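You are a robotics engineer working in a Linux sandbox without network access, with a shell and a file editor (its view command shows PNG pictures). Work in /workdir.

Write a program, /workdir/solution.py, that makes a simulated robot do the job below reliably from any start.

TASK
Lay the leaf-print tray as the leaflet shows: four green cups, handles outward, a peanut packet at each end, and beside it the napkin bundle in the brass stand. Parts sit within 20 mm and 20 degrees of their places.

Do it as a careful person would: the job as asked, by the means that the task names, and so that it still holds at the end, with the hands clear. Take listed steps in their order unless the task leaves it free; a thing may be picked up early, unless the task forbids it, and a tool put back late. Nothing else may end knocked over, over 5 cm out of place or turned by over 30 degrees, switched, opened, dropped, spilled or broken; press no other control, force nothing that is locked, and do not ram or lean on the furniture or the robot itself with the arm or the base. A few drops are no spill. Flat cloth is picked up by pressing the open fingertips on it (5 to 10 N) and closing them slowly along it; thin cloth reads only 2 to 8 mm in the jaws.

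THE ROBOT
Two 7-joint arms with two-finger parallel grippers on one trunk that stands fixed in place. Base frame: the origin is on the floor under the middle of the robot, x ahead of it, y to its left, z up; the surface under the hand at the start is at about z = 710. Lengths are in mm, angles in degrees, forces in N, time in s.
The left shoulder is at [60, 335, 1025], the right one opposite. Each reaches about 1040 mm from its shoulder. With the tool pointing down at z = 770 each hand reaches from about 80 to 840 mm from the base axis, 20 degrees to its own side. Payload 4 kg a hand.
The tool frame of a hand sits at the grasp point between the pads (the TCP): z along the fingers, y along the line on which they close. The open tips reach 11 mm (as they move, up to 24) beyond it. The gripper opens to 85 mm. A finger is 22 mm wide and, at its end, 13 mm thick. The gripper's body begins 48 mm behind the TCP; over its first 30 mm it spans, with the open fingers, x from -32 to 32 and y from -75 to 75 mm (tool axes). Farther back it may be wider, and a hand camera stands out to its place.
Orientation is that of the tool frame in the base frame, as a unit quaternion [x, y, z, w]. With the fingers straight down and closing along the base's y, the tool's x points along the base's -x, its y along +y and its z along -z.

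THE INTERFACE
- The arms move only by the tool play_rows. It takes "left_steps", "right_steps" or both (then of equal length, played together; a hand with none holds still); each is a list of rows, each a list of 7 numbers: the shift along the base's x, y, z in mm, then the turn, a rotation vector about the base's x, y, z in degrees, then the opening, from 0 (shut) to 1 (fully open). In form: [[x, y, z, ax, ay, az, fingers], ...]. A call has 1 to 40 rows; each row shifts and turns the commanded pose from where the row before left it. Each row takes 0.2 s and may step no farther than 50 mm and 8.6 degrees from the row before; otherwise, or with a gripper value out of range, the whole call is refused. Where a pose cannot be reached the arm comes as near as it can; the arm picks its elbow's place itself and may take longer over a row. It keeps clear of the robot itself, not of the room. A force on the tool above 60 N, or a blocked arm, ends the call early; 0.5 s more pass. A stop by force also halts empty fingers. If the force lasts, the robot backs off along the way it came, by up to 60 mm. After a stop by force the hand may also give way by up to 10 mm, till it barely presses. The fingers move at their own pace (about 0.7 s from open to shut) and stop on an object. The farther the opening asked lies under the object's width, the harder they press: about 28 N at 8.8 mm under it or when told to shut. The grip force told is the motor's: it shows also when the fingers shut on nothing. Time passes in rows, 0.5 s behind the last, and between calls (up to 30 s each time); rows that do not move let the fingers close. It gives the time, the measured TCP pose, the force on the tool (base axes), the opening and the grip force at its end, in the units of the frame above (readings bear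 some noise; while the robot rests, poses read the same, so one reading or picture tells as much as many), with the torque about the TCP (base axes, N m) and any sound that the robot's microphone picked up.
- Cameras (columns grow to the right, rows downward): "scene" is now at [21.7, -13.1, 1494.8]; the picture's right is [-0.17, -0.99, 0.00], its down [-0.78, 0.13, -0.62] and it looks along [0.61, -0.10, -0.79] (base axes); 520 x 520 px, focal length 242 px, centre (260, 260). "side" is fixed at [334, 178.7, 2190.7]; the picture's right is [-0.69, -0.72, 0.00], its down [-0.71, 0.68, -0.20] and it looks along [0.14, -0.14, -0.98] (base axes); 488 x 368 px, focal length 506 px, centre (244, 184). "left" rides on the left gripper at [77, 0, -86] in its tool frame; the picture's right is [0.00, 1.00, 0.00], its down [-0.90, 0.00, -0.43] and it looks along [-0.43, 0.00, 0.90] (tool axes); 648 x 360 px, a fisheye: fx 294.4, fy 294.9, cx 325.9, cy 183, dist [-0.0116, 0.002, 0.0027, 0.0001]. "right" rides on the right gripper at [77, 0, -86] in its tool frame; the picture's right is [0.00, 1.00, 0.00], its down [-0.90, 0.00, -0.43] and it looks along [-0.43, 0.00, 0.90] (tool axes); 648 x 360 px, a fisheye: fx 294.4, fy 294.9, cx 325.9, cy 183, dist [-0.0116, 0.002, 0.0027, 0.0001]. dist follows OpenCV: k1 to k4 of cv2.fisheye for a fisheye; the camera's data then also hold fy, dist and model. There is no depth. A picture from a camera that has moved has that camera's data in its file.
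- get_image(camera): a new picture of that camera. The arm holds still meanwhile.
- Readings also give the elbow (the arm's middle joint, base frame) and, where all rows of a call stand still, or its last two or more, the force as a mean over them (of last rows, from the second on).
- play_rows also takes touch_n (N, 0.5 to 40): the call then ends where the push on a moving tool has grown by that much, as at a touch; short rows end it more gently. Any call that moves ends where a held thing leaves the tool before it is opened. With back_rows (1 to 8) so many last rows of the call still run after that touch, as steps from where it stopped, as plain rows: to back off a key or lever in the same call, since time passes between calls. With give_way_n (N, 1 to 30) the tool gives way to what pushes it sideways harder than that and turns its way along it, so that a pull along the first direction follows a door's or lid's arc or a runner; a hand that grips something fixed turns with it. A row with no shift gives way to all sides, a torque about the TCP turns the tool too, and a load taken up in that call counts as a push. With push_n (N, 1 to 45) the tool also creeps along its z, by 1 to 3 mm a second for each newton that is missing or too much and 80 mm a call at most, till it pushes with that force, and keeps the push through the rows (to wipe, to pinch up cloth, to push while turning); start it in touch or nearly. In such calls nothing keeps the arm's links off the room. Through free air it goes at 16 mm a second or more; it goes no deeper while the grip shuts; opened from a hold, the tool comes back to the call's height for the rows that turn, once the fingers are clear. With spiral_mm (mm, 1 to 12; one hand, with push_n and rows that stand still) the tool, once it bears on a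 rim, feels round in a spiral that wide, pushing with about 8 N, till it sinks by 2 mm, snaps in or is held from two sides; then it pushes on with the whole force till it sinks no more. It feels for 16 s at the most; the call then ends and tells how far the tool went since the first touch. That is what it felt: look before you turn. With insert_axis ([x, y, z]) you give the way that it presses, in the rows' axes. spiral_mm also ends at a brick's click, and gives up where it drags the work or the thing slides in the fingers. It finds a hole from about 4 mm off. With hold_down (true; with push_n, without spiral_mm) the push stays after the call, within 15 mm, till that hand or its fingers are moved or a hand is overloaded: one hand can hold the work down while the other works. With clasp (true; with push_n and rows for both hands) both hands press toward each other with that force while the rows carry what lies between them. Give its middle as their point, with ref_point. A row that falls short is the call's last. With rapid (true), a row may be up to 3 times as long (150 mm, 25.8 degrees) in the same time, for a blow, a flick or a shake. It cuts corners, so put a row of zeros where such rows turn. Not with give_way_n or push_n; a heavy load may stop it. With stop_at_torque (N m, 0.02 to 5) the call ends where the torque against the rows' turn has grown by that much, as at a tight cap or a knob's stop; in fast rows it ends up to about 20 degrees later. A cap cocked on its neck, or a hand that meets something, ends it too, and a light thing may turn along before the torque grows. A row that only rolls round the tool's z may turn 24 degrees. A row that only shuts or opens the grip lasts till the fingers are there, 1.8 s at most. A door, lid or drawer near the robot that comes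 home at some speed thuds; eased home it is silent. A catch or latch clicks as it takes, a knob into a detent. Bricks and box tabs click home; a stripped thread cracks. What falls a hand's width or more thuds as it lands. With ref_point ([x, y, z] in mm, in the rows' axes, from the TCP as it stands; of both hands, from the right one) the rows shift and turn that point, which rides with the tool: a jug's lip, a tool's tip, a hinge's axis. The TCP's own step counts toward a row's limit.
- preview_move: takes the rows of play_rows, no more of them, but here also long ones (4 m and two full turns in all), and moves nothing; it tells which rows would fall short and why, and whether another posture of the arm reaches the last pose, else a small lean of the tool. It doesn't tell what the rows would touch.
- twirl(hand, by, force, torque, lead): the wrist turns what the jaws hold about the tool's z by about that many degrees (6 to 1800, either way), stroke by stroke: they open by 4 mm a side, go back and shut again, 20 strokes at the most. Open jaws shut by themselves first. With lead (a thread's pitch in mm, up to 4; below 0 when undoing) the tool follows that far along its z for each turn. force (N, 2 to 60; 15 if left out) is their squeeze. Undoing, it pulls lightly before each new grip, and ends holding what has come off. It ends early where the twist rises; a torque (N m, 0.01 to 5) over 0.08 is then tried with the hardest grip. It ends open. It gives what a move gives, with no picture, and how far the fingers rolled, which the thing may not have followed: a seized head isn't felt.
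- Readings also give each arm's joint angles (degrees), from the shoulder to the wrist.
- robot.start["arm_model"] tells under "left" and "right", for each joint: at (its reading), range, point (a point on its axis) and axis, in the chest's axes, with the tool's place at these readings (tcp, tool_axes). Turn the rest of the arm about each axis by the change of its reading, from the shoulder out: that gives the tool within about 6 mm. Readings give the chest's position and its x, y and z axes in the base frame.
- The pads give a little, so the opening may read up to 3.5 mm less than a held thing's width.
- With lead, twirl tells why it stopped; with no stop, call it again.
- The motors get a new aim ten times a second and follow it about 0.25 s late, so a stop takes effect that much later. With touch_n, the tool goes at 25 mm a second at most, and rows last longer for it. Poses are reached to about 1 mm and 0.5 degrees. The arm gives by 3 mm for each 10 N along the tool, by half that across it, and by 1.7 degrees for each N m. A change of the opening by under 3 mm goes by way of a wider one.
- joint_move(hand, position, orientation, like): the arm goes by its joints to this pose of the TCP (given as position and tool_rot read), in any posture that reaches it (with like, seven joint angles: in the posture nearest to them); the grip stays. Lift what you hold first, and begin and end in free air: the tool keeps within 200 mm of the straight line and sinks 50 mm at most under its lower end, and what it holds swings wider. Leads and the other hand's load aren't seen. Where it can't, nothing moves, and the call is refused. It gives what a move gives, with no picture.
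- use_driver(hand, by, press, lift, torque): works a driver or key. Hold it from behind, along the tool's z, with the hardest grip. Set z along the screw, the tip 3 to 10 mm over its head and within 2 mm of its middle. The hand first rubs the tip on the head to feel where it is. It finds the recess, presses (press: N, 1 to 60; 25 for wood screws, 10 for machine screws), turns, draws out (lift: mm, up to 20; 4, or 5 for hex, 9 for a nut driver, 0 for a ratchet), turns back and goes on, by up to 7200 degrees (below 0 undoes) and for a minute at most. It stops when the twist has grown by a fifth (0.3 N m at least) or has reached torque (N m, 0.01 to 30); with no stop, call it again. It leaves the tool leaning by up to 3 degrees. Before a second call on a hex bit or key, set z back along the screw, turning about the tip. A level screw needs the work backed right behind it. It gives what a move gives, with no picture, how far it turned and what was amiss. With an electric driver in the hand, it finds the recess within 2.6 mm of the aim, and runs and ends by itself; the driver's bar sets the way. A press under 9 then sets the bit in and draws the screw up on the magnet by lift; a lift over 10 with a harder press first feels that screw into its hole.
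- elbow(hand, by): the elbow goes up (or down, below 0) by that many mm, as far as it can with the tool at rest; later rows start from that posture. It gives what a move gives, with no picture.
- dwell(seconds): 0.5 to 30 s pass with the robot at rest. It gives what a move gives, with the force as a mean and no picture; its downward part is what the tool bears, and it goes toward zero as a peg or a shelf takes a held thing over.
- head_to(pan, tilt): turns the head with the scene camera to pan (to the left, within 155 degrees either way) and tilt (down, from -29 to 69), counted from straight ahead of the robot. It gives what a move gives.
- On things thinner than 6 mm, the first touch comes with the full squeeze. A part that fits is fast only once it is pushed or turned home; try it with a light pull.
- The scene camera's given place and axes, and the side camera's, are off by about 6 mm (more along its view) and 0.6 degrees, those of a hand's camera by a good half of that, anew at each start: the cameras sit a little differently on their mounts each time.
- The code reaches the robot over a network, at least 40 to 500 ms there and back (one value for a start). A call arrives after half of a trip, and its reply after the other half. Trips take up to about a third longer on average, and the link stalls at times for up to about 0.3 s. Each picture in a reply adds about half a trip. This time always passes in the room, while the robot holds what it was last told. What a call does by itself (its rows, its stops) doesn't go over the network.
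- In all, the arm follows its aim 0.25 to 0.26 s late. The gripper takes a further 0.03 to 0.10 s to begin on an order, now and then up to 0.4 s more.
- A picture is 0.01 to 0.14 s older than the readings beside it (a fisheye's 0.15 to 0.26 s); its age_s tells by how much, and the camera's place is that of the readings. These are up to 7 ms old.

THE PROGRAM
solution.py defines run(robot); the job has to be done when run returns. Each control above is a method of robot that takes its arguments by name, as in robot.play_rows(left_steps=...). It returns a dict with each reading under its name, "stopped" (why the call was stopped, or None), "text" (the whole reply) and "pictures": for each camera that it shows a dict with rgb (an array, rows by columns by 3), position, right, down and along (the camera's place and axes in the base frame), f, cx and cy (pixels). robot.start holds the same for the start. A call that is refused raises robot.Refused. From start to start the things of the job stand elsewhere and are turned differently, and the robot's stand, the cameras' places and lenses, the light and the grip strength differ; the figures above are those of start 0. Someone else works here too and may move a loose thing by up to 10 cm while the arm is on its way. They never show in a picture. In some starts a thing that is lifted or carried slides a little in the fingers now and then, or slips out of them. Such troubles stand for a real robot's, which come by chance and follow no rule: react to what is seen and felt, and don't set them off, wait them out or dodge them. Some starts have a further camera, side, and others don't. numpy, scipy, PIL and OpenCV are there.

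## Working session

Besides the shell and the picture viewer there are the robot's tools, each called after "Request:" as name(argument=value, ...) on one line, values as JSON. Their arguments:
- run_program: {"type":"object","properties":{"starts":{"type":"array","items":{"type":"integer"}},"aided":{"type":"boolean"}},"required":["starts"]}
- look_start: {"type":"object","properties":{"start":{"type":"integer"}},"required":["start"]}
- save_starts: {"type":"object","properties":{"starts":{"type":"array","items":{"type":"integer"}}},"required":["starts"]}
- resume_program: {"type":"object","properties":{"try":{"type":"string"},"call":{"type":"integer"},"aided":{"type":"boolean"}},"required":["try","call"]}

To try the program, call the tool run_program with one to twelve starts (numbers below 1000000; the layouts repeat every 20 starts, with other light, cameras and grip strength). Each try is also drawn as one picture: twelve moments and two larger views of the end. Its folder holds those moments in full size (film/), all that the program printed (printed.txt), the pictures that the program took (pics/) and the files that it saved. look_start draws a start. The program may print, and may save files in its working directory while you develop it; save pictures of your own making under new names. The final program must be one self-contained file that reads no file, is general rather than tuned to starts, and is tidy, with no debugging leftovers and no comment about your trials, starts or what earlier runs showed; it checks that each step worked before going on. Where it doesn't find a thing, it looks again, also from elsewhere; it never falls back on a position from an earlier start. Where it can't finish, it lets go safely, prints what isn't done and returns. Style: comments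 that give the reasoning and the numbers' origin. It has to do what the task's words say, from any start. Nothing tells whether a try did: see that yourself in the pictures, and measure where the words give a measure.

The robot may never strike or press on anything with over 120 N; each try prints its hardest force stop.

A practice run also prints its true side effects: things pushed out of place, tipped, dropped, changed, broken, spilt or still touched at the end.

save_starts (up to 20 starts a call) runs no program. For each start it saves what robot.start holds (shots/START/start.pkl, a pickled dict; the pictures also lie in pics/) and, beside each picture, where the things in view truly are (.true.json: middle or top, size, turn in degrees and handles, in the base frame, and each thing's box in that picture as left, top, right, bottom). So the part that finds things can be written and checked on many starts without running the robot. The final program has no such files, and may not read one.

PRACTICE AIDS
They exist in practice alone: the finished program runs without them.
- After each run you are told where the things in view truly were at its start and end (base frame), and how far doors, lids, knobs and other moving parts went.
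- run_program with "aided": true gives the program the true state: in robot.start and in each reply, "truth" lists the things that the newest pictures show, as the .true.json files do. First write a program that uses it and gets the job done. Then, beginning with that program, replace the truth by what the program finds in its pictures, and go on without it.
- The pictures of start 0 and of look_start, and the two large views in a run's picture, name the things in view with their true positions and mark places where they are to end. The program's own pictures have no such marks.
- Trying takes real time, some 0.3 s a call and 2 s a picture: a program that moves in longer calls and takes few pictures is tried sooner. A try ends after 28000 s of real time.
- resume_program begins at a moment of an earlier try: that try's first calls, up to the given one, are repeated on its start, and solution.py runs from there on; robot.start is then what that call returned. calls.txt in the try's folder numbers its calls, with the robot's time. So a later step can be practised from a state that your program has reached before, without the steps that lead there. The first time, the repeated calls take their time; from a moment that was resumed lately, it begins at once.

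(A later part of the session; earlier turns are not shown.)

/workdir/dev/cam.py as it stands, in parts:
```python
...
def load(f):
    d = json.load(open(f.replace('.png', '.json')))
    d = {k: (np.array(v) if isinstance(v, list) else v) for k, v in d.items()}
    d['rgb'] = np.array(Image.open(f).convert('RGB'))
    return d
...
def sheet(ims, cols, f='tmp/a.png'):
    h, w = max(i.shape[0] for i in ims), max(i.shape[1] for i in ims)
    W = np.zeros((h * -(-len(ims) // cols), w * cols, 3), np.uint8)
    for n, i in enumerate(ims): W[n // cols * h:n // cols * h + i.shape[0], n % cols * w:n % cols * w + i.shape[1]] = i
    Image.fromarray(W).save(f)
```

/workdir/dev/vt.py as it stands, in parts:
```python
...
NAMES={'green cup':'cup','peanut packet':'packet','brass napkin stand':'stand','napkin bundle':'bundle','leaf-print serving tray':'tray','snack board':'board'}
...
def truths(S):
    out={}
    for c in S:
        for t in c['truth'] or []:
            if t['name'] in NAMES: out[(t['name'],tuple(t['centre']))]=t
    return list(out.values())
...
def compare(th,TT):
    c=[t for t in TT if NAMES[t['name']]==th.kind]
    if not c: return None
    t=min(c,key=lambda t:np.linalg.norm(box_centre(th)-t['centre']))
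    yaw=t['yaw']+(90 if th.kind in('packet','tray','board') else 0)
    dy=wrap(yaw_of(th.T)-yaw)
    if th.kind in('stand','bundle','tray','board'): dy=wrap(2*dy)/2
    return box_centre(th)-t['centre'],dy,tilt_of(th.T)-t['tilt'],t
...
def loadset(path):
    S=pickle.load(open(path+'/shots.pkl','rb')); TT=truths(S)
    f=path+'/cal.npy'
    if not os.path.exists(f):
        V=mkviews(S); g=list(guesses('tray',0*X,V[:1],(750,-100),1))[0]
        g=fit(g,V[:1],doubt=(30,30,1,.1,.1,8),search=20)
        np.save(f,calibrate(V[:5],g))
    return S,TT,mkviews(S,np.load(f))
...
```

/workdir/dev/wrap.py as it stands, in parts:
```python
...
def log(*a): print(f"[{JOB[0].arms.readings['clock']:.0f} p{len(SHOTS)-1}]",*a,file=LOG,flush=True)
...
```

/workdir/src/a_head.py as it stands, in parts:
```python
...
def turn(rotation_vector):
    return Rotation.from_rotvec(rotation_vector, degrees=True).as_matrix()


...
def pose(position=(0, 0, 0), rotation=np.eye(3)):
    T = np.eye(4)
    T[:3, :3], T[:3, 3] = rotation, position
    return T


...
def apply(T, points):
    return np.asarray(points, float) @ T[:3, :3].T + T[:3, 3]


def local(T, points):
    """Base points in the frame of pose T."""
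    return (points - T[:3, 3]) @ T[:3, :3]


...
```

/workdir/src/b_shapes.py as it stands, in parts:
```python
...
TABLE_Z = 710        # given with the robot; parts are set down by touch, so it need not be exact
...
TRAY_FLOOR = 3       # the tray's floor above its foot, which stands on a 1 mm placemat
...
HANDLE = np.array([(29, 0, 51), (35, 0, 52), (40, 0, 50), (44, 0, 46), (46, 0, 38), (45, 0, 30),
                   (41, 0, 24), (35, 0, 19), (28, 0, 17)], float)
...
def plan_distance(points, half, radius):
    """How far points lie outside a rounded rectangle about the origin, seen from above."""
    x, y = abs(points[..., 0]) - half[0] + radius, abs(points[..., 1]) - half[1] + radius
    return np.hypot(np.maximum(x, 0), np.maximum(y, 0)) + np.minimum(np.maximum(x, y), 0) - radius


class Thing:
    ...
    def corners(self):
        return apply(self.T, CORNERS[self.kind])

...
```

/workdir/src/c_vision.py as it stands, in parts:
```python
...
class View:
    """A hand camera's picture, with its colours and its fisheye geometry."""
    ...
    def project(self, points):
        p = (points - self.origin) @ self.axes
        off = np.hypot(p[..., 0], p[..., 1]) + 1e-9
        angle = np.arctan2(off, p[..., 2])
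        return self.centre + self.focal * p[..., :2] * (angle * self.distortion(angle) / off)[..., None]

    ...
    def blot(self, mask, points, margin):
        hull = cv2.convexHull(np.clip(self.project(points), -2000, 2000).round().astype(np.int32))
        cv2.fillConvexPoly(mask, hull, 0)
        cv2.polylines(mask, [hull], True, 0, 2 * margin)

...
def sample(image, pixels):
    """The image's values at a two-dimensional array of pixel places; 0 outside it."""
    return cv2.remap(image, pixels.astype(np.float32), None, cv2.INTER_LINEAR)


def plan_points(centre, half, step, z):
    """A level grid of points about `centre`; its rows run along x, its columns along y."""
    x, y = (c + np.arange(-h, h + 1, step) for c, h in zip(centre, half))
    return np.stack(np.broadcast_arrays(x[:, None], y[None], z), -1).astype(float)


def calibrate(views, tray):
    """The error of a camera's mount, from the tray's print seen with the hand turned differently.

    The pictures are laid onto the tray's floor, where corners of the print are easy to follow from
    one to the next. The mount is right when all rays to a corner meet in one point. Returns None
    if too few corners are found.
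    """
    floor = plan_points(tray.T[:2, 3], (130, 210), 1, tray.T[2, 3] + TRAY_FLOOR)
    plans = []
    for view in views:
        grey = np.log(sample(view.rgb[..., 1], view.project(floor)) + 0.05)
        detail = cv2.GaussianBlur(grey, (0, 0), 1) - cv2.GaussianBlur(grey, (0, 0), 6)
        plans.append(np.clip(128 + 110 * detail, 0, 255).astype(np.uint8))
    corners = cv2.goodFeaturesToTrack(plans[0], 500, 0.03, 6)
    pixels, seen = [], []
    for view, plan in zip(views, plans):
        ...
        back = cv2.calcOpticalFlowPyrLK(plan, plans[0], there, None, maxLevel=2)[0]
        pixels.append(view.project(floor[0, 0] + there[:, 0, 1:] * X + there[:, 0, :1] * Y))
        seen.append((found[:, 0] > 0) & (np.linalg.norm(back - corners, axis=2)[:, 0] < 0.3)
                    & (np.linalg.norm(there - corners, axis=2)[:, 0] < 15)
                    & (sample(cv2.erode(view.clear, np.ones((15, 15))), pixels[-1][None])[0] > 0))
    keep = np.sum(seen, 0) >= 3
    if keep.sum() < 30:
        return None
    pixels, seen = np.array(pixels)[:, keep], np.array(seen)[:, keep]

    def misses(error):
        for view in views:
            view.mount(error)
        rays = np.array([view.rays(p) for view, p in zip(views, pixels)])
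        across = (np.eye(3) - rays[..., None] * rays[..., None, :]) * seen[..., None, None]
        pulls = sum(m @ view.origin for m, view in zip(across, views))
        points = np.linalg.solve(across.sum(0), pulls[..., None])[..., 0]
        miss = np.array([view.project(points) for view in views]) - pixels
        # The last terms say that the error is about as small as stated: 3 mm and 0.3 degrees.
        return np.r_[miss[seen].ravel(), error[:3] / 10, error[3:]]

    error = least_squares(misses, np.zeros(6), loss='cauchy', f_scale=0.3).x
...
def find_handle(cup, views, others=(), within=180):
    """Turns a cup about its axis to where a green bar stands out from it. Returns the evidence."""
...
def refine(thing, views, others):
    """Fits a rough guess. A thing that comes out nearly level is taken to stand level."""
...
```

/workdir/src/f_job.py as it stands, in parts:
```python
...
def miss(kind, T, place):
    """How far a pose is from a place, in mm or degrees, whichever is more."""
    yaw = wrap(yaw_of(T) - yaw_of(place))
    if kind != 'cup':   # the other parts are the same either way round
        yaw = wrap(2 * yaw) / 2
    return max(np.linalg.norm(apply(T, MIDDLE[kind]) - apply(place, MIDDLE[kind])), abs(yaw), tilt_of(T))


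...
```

```bash
cd /workdir; head -64 runs/010_start1/log.txt | cut -c1-220
```

```text
[56 p7] recognise True 21s {'right': array([  3.6,   3.8, -10.3,  -0.1,   0.2,  -0.2])}
[56 p7]      tray at (711, -170, 712), turned 1, leaning 0 q0.49 err [-1.1  2.3  0.4] yaw -1 truetilt 0
[56 p7]      board at (445, -114, 713), turned -2, leaning 0 q0.80 err [-0.9  1.   2.7] yaw -0 truetilt 0
[56 p7]      bundle at (446, -99, 722), turned -2, leaning 0 q0.72 err [-0.2  0.8  4.5] yaw -0 truetilt 0
[56 p7]      cup at (332, -372, 721), turned -90, leaning 14 q0.66 err [-1.3  1.2  4.4] yaw -3 truetilt 15
[56 p7]      cup at (361, -272, 723), turned 75, leaning 0 q0.65 err [-1.1  2.8  5. ] yaw 1 truetilt 0
[56 p7]      cup at (469, -219, 722), turned -133, leaning 0 q0.62 err [-1.5  0.4  4. ] yaw -0 truetilt 0
[56 p7]      cup at (469, -379, 723), turned 46, leaning 0 q0.59 err [0.2 1.5 4.1] yaw -3 truetilt 0
[56 p7]      stand at (448, -41, 720), turned -2, leaning 0 q0.53 err [-1.3  1.4  2.3] yaw 0 truetilt 0
[56 p7]      packet at (397, 136, 723), turned -150, leaning 0 q0.67 err [0.7 1.2 4.1] yaw 0 truetilt 0
[56 p7]      packet at (449, 28, 723), turned -4, leaning 0 q0.56 err [-1.8  0.2  4.5] yaw -0 truetilt 0
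[56 p7] MOVE cup at (469, -379, 723), turned 46, leaning 0 -> [ 752.2 -129.9  714. ] yaw 1 tip 0 | right pitch 12 tcp [ 0.9  0.  54.6] cost 0.0 room [61. 99.] 2s
[86 p8]    close cup at (470, -379, 724), turned 49, leaning 1 q0.79 err [0.9 1.4 5.7] yaw -0 truetilt 0
[93 p8]    grip 57.1 33.8 [0.4 1.  0. ] [0.06, 0.04, 0.0]
[100 p8]    grip 57.1 33.5 [-0.9 -0.4 -0.8] [-0.02, -0.01, 0.02]
[100 p9]    close cup at (759, -139, 756), turned 1, leaning 12 q0.50 err [ 4.9 -2.1  7.9] yaw -1 truetilt 4
[100 p9]    in hand: shift [ 1.4 -0.1 -3.6] turn [-9.8  5.3 -1.9]
[102 p9]    stop play_rows stopped in row 9 (right hand): the force on the tool changed by as much as was asked; the commanded pose now l [ 753.8 -130.1  775. ] [0.7 0.9 0.4]
[135 p14] recognise True 18s {'right': array([  3.6,   3.8, -10.3,  -0.1,   0.2,  -0.2])}
[135 p14]      tray at (711, -170, 713), turned 1, leaning 0 q0.45 err [-1.2  1.8  1.5] yaw 0 truetilt 0
[135 p14]      board at (445, -114, 713), turned -2, leaning 0 q0.84 err [-0.9  0.9  2.6] yaw -0 truetilt 0
[135 p14]      bundle at (446, -100, 722), turned -2, leaning 0 q0.69 err [-0.3  0.5  4.4] yaw -0 truetilt 0
[135 p14]      cup at (332, -372, 721), turned -89, leaning 14 q0.74 err [-1.3  0.8  5. ] yaw -2 truetilt 15
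[135 p14]      cup at (361, -272, 723), turned 75, leaning 0 q0.67 err [-1.1  2.3  4.7] yaw 1 truetilt 0
[135 p14]      cup at (745, -125, 720), turned -76, leaning 0 q0.61 err [-8.2 -9.   5.3] yaw -75 truetilt 0
[135 p14]      cup at (469, -220, 722), turned -130, leaning 0 q0.60 err [-1.3 -0.2  3.8] yaw 3 truetilt 0
[135 p14]      stand at (448, -41, 720), turned 178, leaning 0 q0.53 err [-1.   1.1  2.5] yaw 0 truetilt 0
[135 p14]      packet at (397, 136, 722), turned -150, leaning 0 q0.66 err [0.6 1.2 4. ] yaw 0 truetilt 0
[135 p14]      packet at (449, 28, 723), turned -4, leaning 0 q0.57 err [-1.7  0.2  4.1] yaw 0 truetilt 0
[135 p14] MOVE cup at (745, -125, 720), turned -76, leaning 0 -> [ 751.9 -130.3  714. ] yaw 1 tip 0 | right pitch 24 tcp [ 1.3  1.3 54.9] cost 0.1 room [91.7 99. ] 1s
[160 p15]    close cup at (746, -125, 721), turned -106, leaning 0 q0.76 err [-12.4  -8.7   6.5] yaw -105 truetilt 0
[169 p15]    grip 57.5 33.7 [ 0.3 -0.4  1.8] [-0.01, 0.02, 0.01]
[169 p15]    stop play_rows stopped in row 7 (right hand): the held thing left the tool; the commanded pose is now the measured one [ 747.3 -125.9  805. ] [ 0.1  0.6 -0.1]
[171 p15] SETBACK in check_grip the fingers read 44 mm: no good hold of the cup
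[171 p15] SETBACK in carry the fingers read 44 mm: no good hold of the cup
[202 p20] recognise True 16s {'right': array([  3.6,   3.8, -10.3,  -0.1,   0.2,  -0.2])}
[202 p20]      tray at (711, -170, 713), turned 1, leaning 0 q0.45 err [-1.   2.2  1.5] yaw 0 truetilt 0
[202 p20]      board at (445, -114, 712), turned -2, leaning 0 q0.83 err [-0.9  0.9  2.4] yaw -0 truetilt 0
[202 p20]      bundle at (446, -100, 722), turned -2, leaning 0 q0.69 err [-0.2  0.5  4.6] yaw -0 truetilt 0
[202 p20]      cup at (332, -372, 721), turned -89, leaning 14 q0.73 err [-1.3  0.8  4.5] yaw -2 truetilt 15
[202 p20]      cup at (361, -272, 723), turned 73, leaning 0 q0.64 err [-0.8  2.3  4.7] yaw -1 truetilt 0
[202 p20]      cup at (469, -219, 722), turned -131, leaning 0 q0.59 err [-1.3  0.   3.6] yaw 2 truetilt 0
[202 p20]      cup at (749, -128, 720), turned -10, leaning 0 q0.56 err [-1.2  0.6  5. ] yaw 2 truetilt 0
[202 p20]      stand at (448, -40, 720), turned 178, leaning 0 q0.55 err [-0.7  1.6  2.2] yaw 0 truetilt 0
[202 p20]      packet at (397, 136, 722), turned -150, leaning 0 q0.67 err [0.7 1.3 4. ] yaw 0 truetilt 0
[202 p20]      packet at (449, 28, 723), turned -4, leaning 0 q0.57 err [-1.7  0.3  4.1] yaw 0 truetilt 0
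[202 p20] MOVE cup at (749, -128, 720), turned -10, leaning 0 -> [ 752.2 -130.   714. ] yaw 1 tip 0 | right pitch 12 tcp [ 0.9  0.2 54.6] cost 0.0 room [99. 99.] 1s
[227 p21]    close cup at (751, -128, 721), turned -13, leaning 1 q0.68 err [0.6 0.3 6.1] yaw -1 truetilt 0
[235 p21]    grip 58.7 33.9 [-0.2  0.8  1.3] [-0.03, -0.03, 0.0]
[235 p21]    stop play_rows stopped in row 7 (right hand): the held thing left the tool; the commanded pose is now the measured one [ 752.  -126.7  803.7] [-0.6 -0.4  0. ]
[238 p21] SETBACK in check_grip the fingers read 44 mm: no good hold of the cup
[238 p21] SETBACK in carry the fingers read 44 mm: no good hold of the cup
[268 p26] recognise True 19s {'right': array([  3.6,   3.8, -10.3,  -0.1,   0.2,  -0.2])}
[268 p26]      tray at (711, -170, 713), turned 1, leaning 0 q0.46 err [-1.7  1.8  1.6] yaw 0 truetilt 0
[268 p26]      board at (445, -114, 712), turned -2, leaning 0 q0.83 err [-0.9  0.9  2.5] yaw -0 truetilt 0
[268 p26]      bundle at (446, -99, 722), turned -2, leaning 0 q0.69 err [-0.3  0.5  4.5] yaw -0 truetilt 0
[268 p26]      cup at (332, -372, 721), turned -87, leaning 14 q0.73 err [-1.   0.8  4.5] yaw -0 truetilt 15
[268 p26]      cup at (361, -272, 723), turned 73, leaning 0 q0.66 err [-0.8  2.3  4.3] yaw -1 truetilt 0
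[268 p26]      cup at (469, -219, 722), turned -132, leaning 0 q0.61 err [-1.5  0.2  3.5] yaw 1 truetilt 0
[268 p26]      cup at (748, -122, 720), turned -11, leaning 0 q0.55 err [-0.8 -0.   5.2] yaw 1 truetilt 0
[268 p26]      stand at (448, -40, 720), turned 178, leaning 0 q0.55 err [-0.8  1.7  2.1] yaw 0 truetilt 0
[268 p26]      packet at (397, 136, 723), turned -150, leaning 0 q0.66 err [0.7 1.  4.2] yaw 0 truetilt 0
[268 p26]      packet at (449, 28, 723), turned -4, leaning 0 q0.56 err [-1.7  0.1  4.3] yaw 0 truetilt 0
[268 p26] MOVE cup at (748, -122, 720), turned -11, leaning 0 -> [ 752.5 -130.4  714. ] yaw 1 tip 0 | right pitch 12 tcp [ 0.8  0.5 54.6] cost 0.0 room [99. 99.] 1s
```

```bash
cd /workdir && grep -v "^\[[0-9]* p[0-9]*\]      \|recognise" runs/010_start1/log.txt | sed -n 19,90p | sed 's/stop play_rows stopped in//; s/the commanded pose.*\(\[.*\] \[.*\]\)/\1/' | cut -c1-170; grep -n "left the tool" runs/010_start1/calls.txt | head -3; sed -n 28,50p runs/010_start1/calls.txt | cut -c1-150
python3 - <<'E'
exec(open('dev/vt.py').read())
R=pickle.load(open('runs/010_start1/rec.pkl','rb')); S=R['shots']
sheet([S[i]['rgb'] for i in (8,9,10,15,16,21)],3)
E
```

```text
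[238 p21] SETBACK in carry the fingers read 44 mm: no good hold of the cup
[268 p26] MOVE cup at (748, -122, 720), turned -11, leaning 0 -> [ 752.5 -130.4  714. ] yaw 1 tip 0 | right pitch 12 tcp [ 0.8  0.5 54.6] cost 0.0 room [99. 99.] 1s
[296 p27]    close cup at (750, -121, 721), turned -14, leaning 0 q0.69 err [1.4 0.2 6.2] yaw -2 truetilt 0
[303 p27]    grip 57.3 33.9 [-0.3 -0.5  0.6] [0.01, -0.03, -0.03]
[308 p27]    grip 57.3 33.8 [ 0.5 -0.1 -0.6] [0.01, -0.05, 0.04]
[308 p28]    close cup at (756, -133, 755), turned 3, leaning 5 q0.50 err [4.5 0.6 9.5] yaw -0 truetilt 0
[308 p28]    in hand: shift [ 2.1 -0.5 -2.8] turn [-4.   1.3 -2.7]
[309 p28]     row 9 (right hand): the force on the tool changed by as much as was asked; [ 752.8 -129.9  776. ] [-0.4 -0.2  0.7]
[342 p33] MOVE cup at (469, -219, 722), turned -130, leaning 0 -> [ 754.3 -208.   714. ] yaw 1 tip 0 | right pitch 15 tcp [ 0.8 -0.8 54.6] cost 1.9 room [34.6  9.6] 1s
[368 p34]    close cup at (472, -219, 723), turned -136, leaning 1 q0.65 err [0.9 0.6 4.8] yaw -3 truetilt 0
[375 p34]    grip 58.0 33.8 [-0.4 -0.1 -0.8] [-0.03, 0.02, 0.03]
[384 p34]    grip 58.0 33.6 [ 0.3  0.4 -0.9] [-0.03, 0.01, 0.0]
[384 p35]    close cup at (752, -206, 791), turned -0, leaning 1 q0.60 err [-3.5  3.5  5.7] yaw -4 truetilt 1
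[384 p35]    in hand: shift [ 4.   0.6 -1.5] turn [ 0.3 -1.6  0.9]
[385 p35]     row 18 (right hand): the force on the tool changed by as much as was asked; [ 757.7 -211.5  775.3] [ 0.3 -0.5  0. ]
[423 p40] MOVE cup at (746, -129, 720), turned -124, leaning 0 -> [ 486.1 -220.6  720.3] yaw -100 tip 0 | right pitch 12 tcp [-0.9  0.  54.6] cost 2.8 room [17.  45.6] 5s
[449 p41]    close cup at (747, -127, 721), turned -139, leaning 0 q0.64 err [-17.   -5.9   6.4] yaw -142 truetilt 0
[457 p41]    grip 58.8 34.1 [ 0.4  0.1 -1.2] [-0.02, 0.01, 0.0]
[463 p41]    grip 58.8 33.5 [-0.3  0.4 -0.8] [0.01, 0.02, 0.02]
[463 p42]    close cup at (485, -220, 760), turned -100, leaning 1 q0.63 err [ -9.  -13.7   5.8] yaw -143 truetilt 1
[463 p42]    in hand: shift [ 0.9 -0.8  0.3] turn [ 0.1 -0.6  0.1]
[466 p42]     row 4 (right hand): the force on the tool changed by as much as was asked; [ 487.3 -220.4  779.1] [-0.6 -0.5  0. ]
[468 p42]    grip 58.8 33.7 [-0.6 -0.5  0. ] [-0.07, 0.03, 0.02]
[474 p43]    close cup at (486, -221, 721), turned -99, leaning 1 q0.65 err [ -8.5 -15.    2.2] yaw -142 truetilt 0
[474 p43] MOVE cup at (486, -221, 721), turned -99, leaning 1 -> [ 752.5 -130.1  714. ] yaw 1 tip 0 | right pitch 12 tcp [ 0.7  0.7 54.6] cost 0.5 room [35.8  9.1] 1s
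[488 p44]    close cup at (486, -222, 722), turned -99, leaning 0 q0.73 err [ -8.8 -15.7   4. ] yaw -142 truetilt 0
[490 p44]     row 11 (right hand): the force on the tool changed by as much as was asked; [ 487.5 -222.6  783.1] [0.3 0.4 1.6]
[524 p49] MOVE cup at (486, -221, 722), turned 41, leaning 0 -> [ 752.3 -130.1  714. ] yaw 1 tip 0 | right pitch 15 tcp [-0.6 -0.6 62.4] cost 1.0 room [52.9 10.5] 1s
[546 p50]    close cup at (485, -224, 723), turned 44, leaning 1 q0.71 err [-0.7 -1.   4.7] yaw 1 truetilt 0
[554 p50]    grip 57.8 33.4 [0.  0.3 1.8] [-0.01, 0.01, -0.03]
[560 p50]    grip 57.8 34.2 [-0.1  1.  -0.2] [-0.02, -0.03, 0.02]
[560 p51]    close cup at (752, -132, 780), turned 1, leaning 2 q0.52 err [-3.5 -0.9  5.4] yaw 2 truetilt 1
[560 p51]    in hand: shift [ 2.8  2.  -0.6] turn [ 1.  -1.3 -0.1]
[565 p51]     row 3 (right hand): the force on the tool changed by as much as was asked; [ 753.7 -129.6  782.7] [ 0.   0.4 -0.7]
[600 p56] MOVE cup at (756, -210, 719), turned 159, leaning 0 -> [ 486.2 -220.6  720.4] yaw 60 tip 0 | right pitch 12 tcp [-0.5 -0.8 54.6] cost 2.6 room [10.8 35.8] 3s
[626 p57]    close cup at (757, -210, 720), turned 133, leaning 1 q0.60 err [-16.9   7.5   5.4] yaw 127 truetilt 0
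[634 p57]    grip 58.6 34.2 [-0.1  0.6  1.5] [-0.02, 0.03, -0.01]
[640 p57]    grip 58.0 33.9 [ 0.5  1.  -0.6] [0.01, 0.0, -0.01]
[640 p58]    close cup at (486, -220, 750), turned 61, leaning 1 q0.66 err [-0.4 17.1  5.6] yaw 124 truetilt 1
[640 p58]    in hand: shift [-0.4  0.6  1.1] turn [ 0.8 -0.2 -0.1]
[643 p58]     row 4 (right hand): the force on the tool changed by as much as was asked; [ 488.  -220.7  779.9] [0.  0.3 0.4]
[645 p58]    grip 58.0 34.3 [0.  0.3 0.4] [0.06, 0.03, 0.01]
[651 p59]    close cup at (487, -219, 720), turned 60, leaning 0 q0.68 err [ 0.1 18.1  2. ] yaw 123 truetilt 0
[651 p59] MOVE cup at (487, -219, 720), turned 60, leaning 0 -> [ 754.4 -208.1  714. ] yaw 1 tip 0 | right pitch 24 tcp [ 1.3  1.3 54.9] cost 0.5 room [34.8 11.3] 1s
[666 p60]    close cup at (487, -219, 723), turned 60, leaning 0 q0.86 err [ 0.5 18.7  4. ] yaw 123 truetilt 0
[674 p60]    grip 58.8 34.2 [-0.8  0.4  0.5] [-0.01, -0.04, 0.0]
[680 p60]    grip 58.4 33.1 [-0.2  0.  -0.6] [-0.04, -0.01, 0.06]
[680 p61]    close cup at (758, -204, 751), turned 2, leaning 7 q0.47 err [17.7 10.7  8.6] yaw 127 truetilt 1
[680 p61]    in hand: shift [ 0.5 -0.4 -2.2] turn [-1.   6.5 -0.4]
[681 p61]     row 8 (right hand): the force on the tool changed by as much as was asked; [ 756.2 -206.   775.8] [0.2 0.8 1.2]
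[714 p66] MOVE cup at (748, -210, 719), turned -123, leaning 0 -> [ 486.2 -220.6  720.6] yaw 40 tip 0 | right pitch 15 tcp [-1.1 -0.3 54.6] cost 2.6 room [33.6 29.2] 3s
[740 p67]    close cup at (749, -212, 720), turned -126, leaning 1 q0.55 err [-2.4 -1.6  5.3] yaw 1 truetilt 0
[748 p67]    grip 58.8 33.5 [ 0.4 -0.3  0.2] [-0.01, 0.05, 0.02]
[757 p67]    grip 58.8 34.0 [-0.5  0.1 -0.8] [0.01, 0.0, -0.01]
[757 p68]    close cup at (486, -219, 748), turned 40, leaning 2 q0.57 err [2.5 4.8 5.2] yaw -0 truetilt 1
[757 p68]    in hand: shift [ 3.8 -0.7  0.2] turn [-0.2 -1.7  0.1]
[760 p68]     row 5 (right hand): the force on the tool changed by as much as was asked; [ 483.9 -225.4  780. ] [0.9 0.  0.3]
[762 p68]    grip 58.8 34.1 [0.9 0.  0.3] [0.0, 0.01, -0.04]
[768 p69]    close cup at (485, -222, 721), turned 39, leaning 1 q0.58 err [0.9 2.4 2.1] yaw -1 truetilt 0
[768 p69] MOVE cup at (485, -222, 721), turned 39, leaning 1 -> [ 753.5 -208.   714. ] yaw 2 tip 0 | right pitch 24 tcp [ 1.3  1.3 54.9] cost 0.4 room [36.5 11.4] 1s
[778 p70]    close cup at (484, -223, 723), turned 39, leaning 1 q0.87 err [-0.2  1.3  4. ] yaw -1 truetilt 0
[786 p70]    grip 58.4 34.2 [ 1.2 -0.3  0.9] [0.01, -0.05, -0.02]
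[792 p70]    grip 58.4 33.9 [ 0.3  0.2 -0.8] [-0.02, 0.0, 0.01]
[792 p71]    close cup at (757, -202, 754), turned 2, leaning 7 q0.49 err [3.  4.3 8.3] yaw -0 truetilt 1
[792 p71]    in hand: shift [ 2.  -0.7 -2.8] turn [1.6 7.4 0.6]
[794 p71]     row 9 (right hand): the force on the tool changed by as much as was asked; [ 756.  -206.5  775.8] [0.  0.4 1.2]
[827 p76] MOVE cup at (748, -214, 719), turned -148, leaning 0 -> [ 486.2 -220.6  720.3] yaw 140 tip 0 | right pitch 12 tcp [-0.8 -0.5 54.6] cost 2.6 room [32.3 35.3] 5s
[858 p77]    close cup at (750, -213, 720), turned -136, leaning 1 q0.59 err [-17.1  -5.8   5.6] yaw -139 truetilt 0
[866 p77]    grip 57.6 33.6 [-0.9 -0.3  4.2] [0.09, -0.04, 0.03]
[872 p77]    grip 57.6 33.8 [ 0.3 -0.6 -1.3] [-0.02, 0.02, 0.0]
[872 p78]    close cup at (485, -219, 746), turned 140, leaning 2 q0.65 err [-11.4  15.3   8.2] yaw -157 truetilt 2
[872 p78]    in hand: shift [-0.3 -0.1  3.2] turn [ 1.4 -1.8  0.2]
28 85.7 s play_rows
29 85.8 s get_image
30 88.0 s play_rows
31 91.0 s play_rows
32 91.8 s play_rows
33 93.4 s play_rows
34 95.7 s play_rows
35 99.9 s play_rows
36 100.0 s get_image
37 101.5 s play_rows
38 104.2 s play_rows
39 105.6 s play_rows
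40 108.2 s play_rows
41 112.2 s joint_move
42 113.6 s play_rows
43 113.7 s get_image
44 117.4 s joint_move
45 118.5 s play_rows
46 118.7 s get_image
47 125.1 s joint_move
48 126.3 s play_rows
49 126.4 s get_image
50 128.6 s joint_move
```

View /workdir/tmp/a.png

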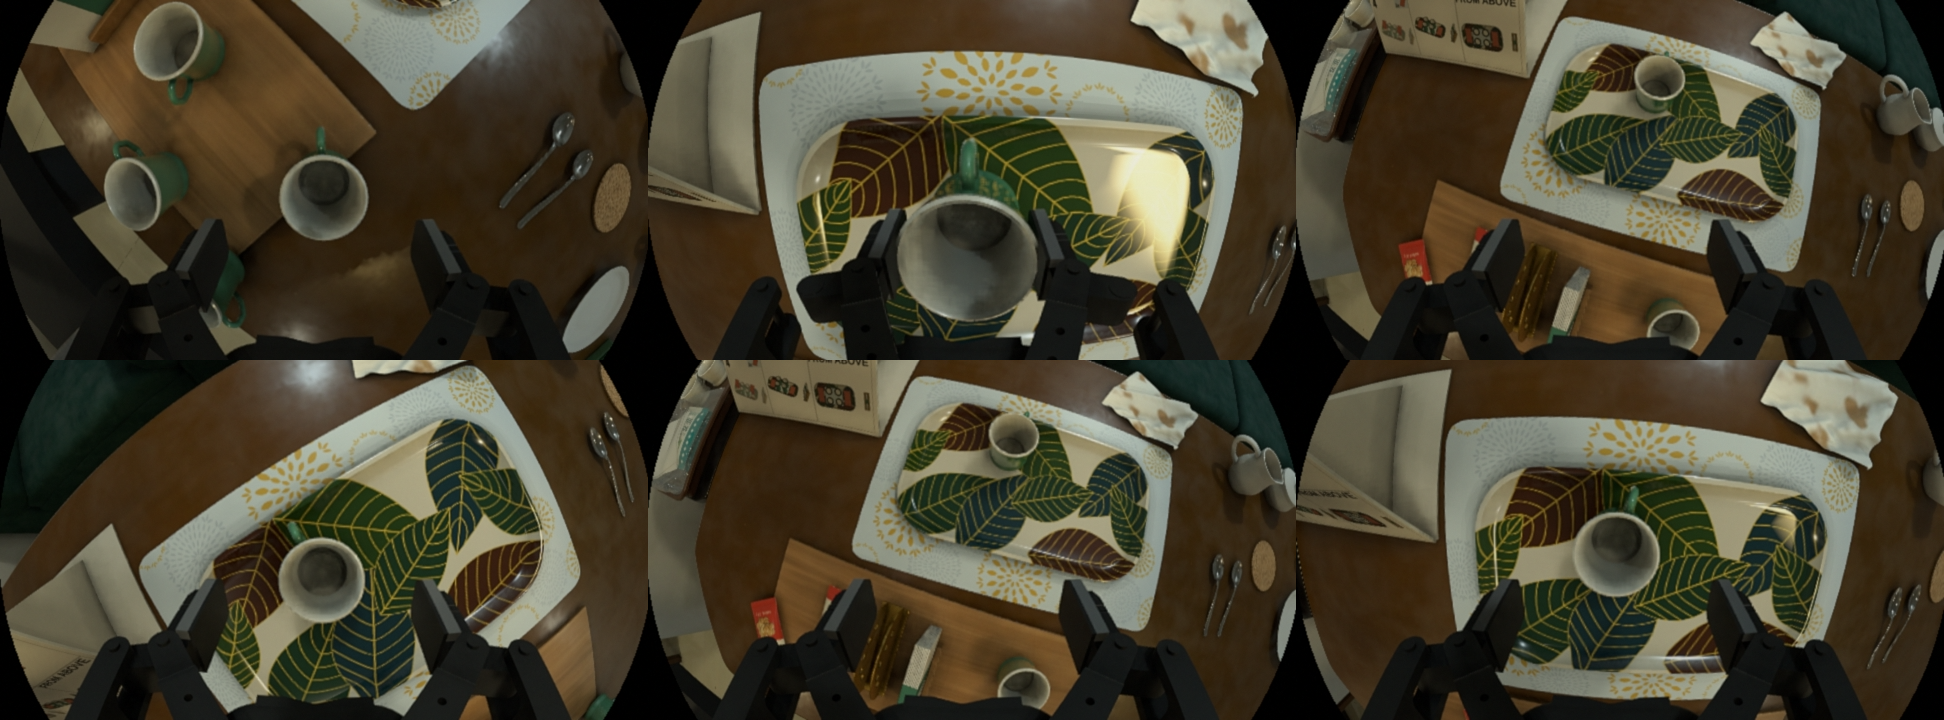

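```bash
cd /workdir && python3 - <<'E'
s=open('src/c_vision.py').read()
s=s.replace("""    floor = plan_points(tray.T[:2, 3], (130, 210), 1, tray.T[2, 3] + TRAY_FLOOR)""","""    level = TABLE_Z + 1 + TRAY_FLOOR
    floor = plan_points(tray.T[:2, 3], (130, 210), 1, level)""")
s=s.replace("""    pixels, seen = np.array(pixels)[:, keep], np.array(seen)[:, keep]
""","""    pixels, seen = np.array(pixels)[:, keep], np.array(seen)[:, keep]
    places = floor[0, 0] + corners[keep, 0, 1:] * X + corners[keep, 0, :1] * Y
    on_floor = plan_distance(local(tray.T, places), (97.5, 172.5), 60) < -30
""")
s=s.replace("""        # The last terms say that the error is about as small as stated: 3 mm and 0.3 degrees.
        return np.r_[miss[seen].ravel(), error[:3] / 10, error[3:]]
""","""        # Rays alone tell little about a shift along the view; the floor's known height does. The
        # last terms say that the error is about as small as stated: 3 mm and 0.3 degrees.
        return np.r_[miss[seen].ravel(), 0.1 * (points[on_floor, 2] - level), error[:3] / 10, error[3:]]
""")
open('src/c_vision.py','w').write(s)
E
cat >> dev/vt.py <<'E'
def loadrec(path, recal=False):
    R=pickle.load(open(path+'/rec.pkl','rb')); S=R['shots']
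    mk=lambda c,e: View(c,R['white'][c['hand']],e,pose(*c['tcp']),c['width'])
    if recal:
        for h in R['mount']:
            I=[i for i,c in enumerate(S) if c['hand']==h][(h=='right'):][:4]
            tray=[Thing(k,T) for k,T in S[I[0]]['things'] if k=='tray'][0]
            R['mount'][h]=calibrate([mk(S[i],np.zeros(6)) for i in I],tray)
    class L:
        def __getitem__(s,i): return [s[j] for j in range(*i.indices(len(S)))] if isinstance(i,slice) else mk(S[i],R['mount'].get(S[i]['hand'],np.zeros(6)))
    return R,S,L()
def true_things(S):
    out=[]
    for t in truths(S):
        k=NAMES[t['name']]; R=turn((t['yaw']+(90 if k in('packet','tray','board') else 0))*Z)
        off={'cup':(10,0,31.5),'packet':(0,0,9.5),'stand':(0,0,34),'bundle':(0,0,52.5),'tray':(0,0,8.5),'board':(0,0,17)}[k]
        th=Thing(k,pose(np.array(t['centre'])-R@off,R)); th.tilt=t['tilt']; out.append(th)
    return out
E
rm runs/009_*/cal.npy
cat > dev/t5.py <<'E'
exec(open('dev/vt.py').read())
sets=[]
R,S,V=loadrec('runs/010_start1',True); print(R['mount']); sets.append((truths(S[1:8]),V[1:8],true_things(S[1:8])))
for st in (21,22,25,27,29,31):
    S,TT,V=loadset(f'runs/009_start{st}'); sets.append((TT,V,true_things(S))); print(np.load(f'runs/009_start{st}/cal.npy'))
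E={}
for TT,V,TH in sets:
    row=[]
    for th in TH:
        f=refine(th,V,[t for t in TH if t is not th])
        if th.kind=='cup': find_handle(f,V,[t for t in TH if t is not th])
        c=compare(f,TT); E.setdefault(th.kind,[]).append([*c[0],c[1],c[2],f.quality*10]); row.append(c[0])
    print('mean',np.mean(row,0),'sd',np.std(row,0))
for k,e in E.items(): print(k,np.mean(e,0),np.std(e,0),np.min(e,0)[-1].round(1))
E
python3 dev/t5.py
```

```text
{'right': array([ 3.2,  4.3, -6.9, -0.1,  0.2, -0.2])}
[-2.3 -1.5 -8.2  0.1  0.3  0.1]
[ 3.   0.2 -4.3 -0.1  0.  -0.2]
[-0.   2.4 -2.7 -0.2 -0.1  0.5]
[ 0.1 -2.6 -2.6 -0.1 -0.2 -0.1]
[ 2.5 -2.5  2.9  0.2 -0.1 -0.1]
[ 0.6 -1.7 -3.  -0.   0.3 -0.3]
mean [-1.   1.4  0.1] sd [0.7 0.8 1.3]
mean [-0.8 -1.3  0. ] sd [0.7 0.8 1.7]
mean [-1.2  0.5 -0.5] sd [0.7 0.8 1.6]
mean [ 1.2 -1.   0.6] sd [0.8 0.7 1.8]
mean [ 2.5  0.6 -0.3] sd [0.6 0.7 1.1]
mean [-0.8  0.5 -0.3] sd [0.9 0.6 1.3]
mean [ 1.7 -0.1 -0. ] sd [4.8 2.1 2.2]
cup [ 0.8  0.3  1.4 -4.6 -0.6  6. ] [ 3.2  1.6  1.1 22.1  1.   0.6] 4.6
packet [-0.3 -0.4 -0.5  0.2 -0.2  6.2] [2.  0.9 0.7 0.6 0.4 0.7] 5.3
stand [-0.5  0.1 -2.1  0.8  0.   5.3] [1.6 1.2 0.8 0.6 0.  0.5] 4.6
bundle [ 0.2 -0.3  0.6 -0.2  0.   7. ] [1.1 0.8 0.4 0.2 0.  0.3] 6.5
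board [-0.1 -0.6 -1.5 -0.1  0.   8.2] [1.3 1.1 0.3 0.2 0.  0.4] 7.5
tray [ 0.2  1.  -2.1 -0.4  0.   5. ] [1.3 1.  0.6 0.5 0.  0.2] 4.8
```

```bash
cd /workdir && cat > dev/t6.py <<'E'
exec(open('dev/vt.py').read())
R,S,V=loadrec('runs/010_start1',True)
ims=[]
for i in (9,10,11,15,21,27,35,36,37,41,51,52,53,57,61,62,63,67,72,73,77):
    v=V[i]
    for th in true_things(S[i:i+1]):
        if th.kind=='cup' and th.T[0,3]>700:
            u=v.project(apply(th.T,(12,0,50))); k=v.focal[0]/np.linalg.norm(th.middle-v.origin)
            M=np.float32([[2.4/k,0,140-u[0]*2.4/k],[0,2.4/k,140-u[1]*2.4/k]])
            ims.append(cv2.warpAffine((np.clip(v.rgb,0,1)**.7*255).astype(np.uint8),M,(280,280),flags=cv2.INTER_CUBIC))
            p=sample(v.rgb,v.project(apply(th.T,HANDLE[2:5]))[None])[0]; l=np.log(p+.005)
            if i in(9,15,21,41,57,67): print(i,np.c_[l[:,0]-l[:,1],l[:,2]-l[:,1],l[:,1]].round(2).tolist())
sheet(ims[:21],7)
v=V[9]; l=np.log(cv2.GaussianBlur(V[1].rgb,(0,0),.7)+.005); a,b=l[...,0]-l[...,1],l[...,2]-l[...,1]
th=[t for t in true_things(S[1:2]) if t.kind=='tray'][0]; m=np.ones(a.shape,np.uint8); V[1].blot(m,th.corners,0)
f=np.c_[a[m==0],b[m==0],l[...,1][m==0]].astype(np.float32)
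_,lab,c=cv2.kmeans(f,10,None,(3,50,.01),3,2); np.set_printoptions(precision=2); print(np.c_[c,np.bincount(lab.ravel())/len(f)])
E
python3 dev/t6.py
```

```text
9 [[-0.4099999964237213, -0.23999999463558197, -0.4699999988079071], [-0.4099999964237213, -0.20999999344348907, -0.5400000214576721], [0.07000000029802322, -0.2800000011920929, -0.3799999952316284]]
15 [[-0.3499999940395355, -0.2800000011920929, -0.4300000071525574], [-0.3199999928474426, -0.2199999988079071, -0.4699999988079071], [-0.10999999940395355, -0.2199999988079071, -0.46000000834465027]]
21 [[-0.4300000071525574, -0.2199999988079071, -0.4300000071525574], [-0.5, -0.25999999046325684, -0.6000000238418579], [-0.27000001072883606, -0.2199999988079071, -0.8799999952316284]]
41 [[0.029999999329447746, 0.03999999910593033, -1.3700000047683716], [0.009999999776482582, 0.019999999552965164, -1.25], [0.009999999776482582, -0.0, -1.2400000095367432]]
41 [[-0.4399999976158142, -0.2199999988079071, -0.5699999928474426], [-0.5299999713897705, -0.25, -0.7400000095367432], [-0.23000000417232513, -0.14000000059604645, -0.699999988079071]]
57 [[-0.46000000834465027, -0.20999999344348907, -0.44999998807907104], [-0.47999998927116394, -0.23999999463558197, -0.6700000166893005], [-0.05000000074505806, -0.20000000298023224, -0.550000011920929]]
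57 [[-0.41999998688697815, -0.25, -0.5400000214576721], [-0.4099999964237213, -0.2800000011920929, -0.6700000166893005], [-0.2199999988079071, -0.23000000417232513, -0.7400000095367432]]
67 [[-0.4399999976158142, -0.28999999165534973, -0.5299999713897705], [-0.4300000071525574, -0.3100000023841858, -0.6100000143051147], [-0.2800000011920929, -0.47999998927116394, -0.8999999761581421]]
67 [[-0.10999999940395355, -0.14000000059604645, -0.8399999737739563], [-0.38999998569488525, -0.4300000071525574, -1.1299999952316284], [-0.1599999964237213, -0.2800000011920929, -0.8999999761581421]]
[[-0.11 -0.25 -1.09  0.09]
 [ 0.08 -0.14 -0.17  0.23]
 [-0.04 -0.62 -0.89  0.15]
 [ 0.56 -0.73 -1.75  0.05]
 [-0.21 -0.84 -1.19  0.09]
 [ 0.38 -0.26 -1.42  0.04]
 [ 0.36 -0.64 -1.16  0.06]
 [-0.4  -0.   -1.42  0.09]
 [-0.36 -0.46 -1.34  0.11]
 [ 0.09 -0.34 -0.7   0.08]]
```

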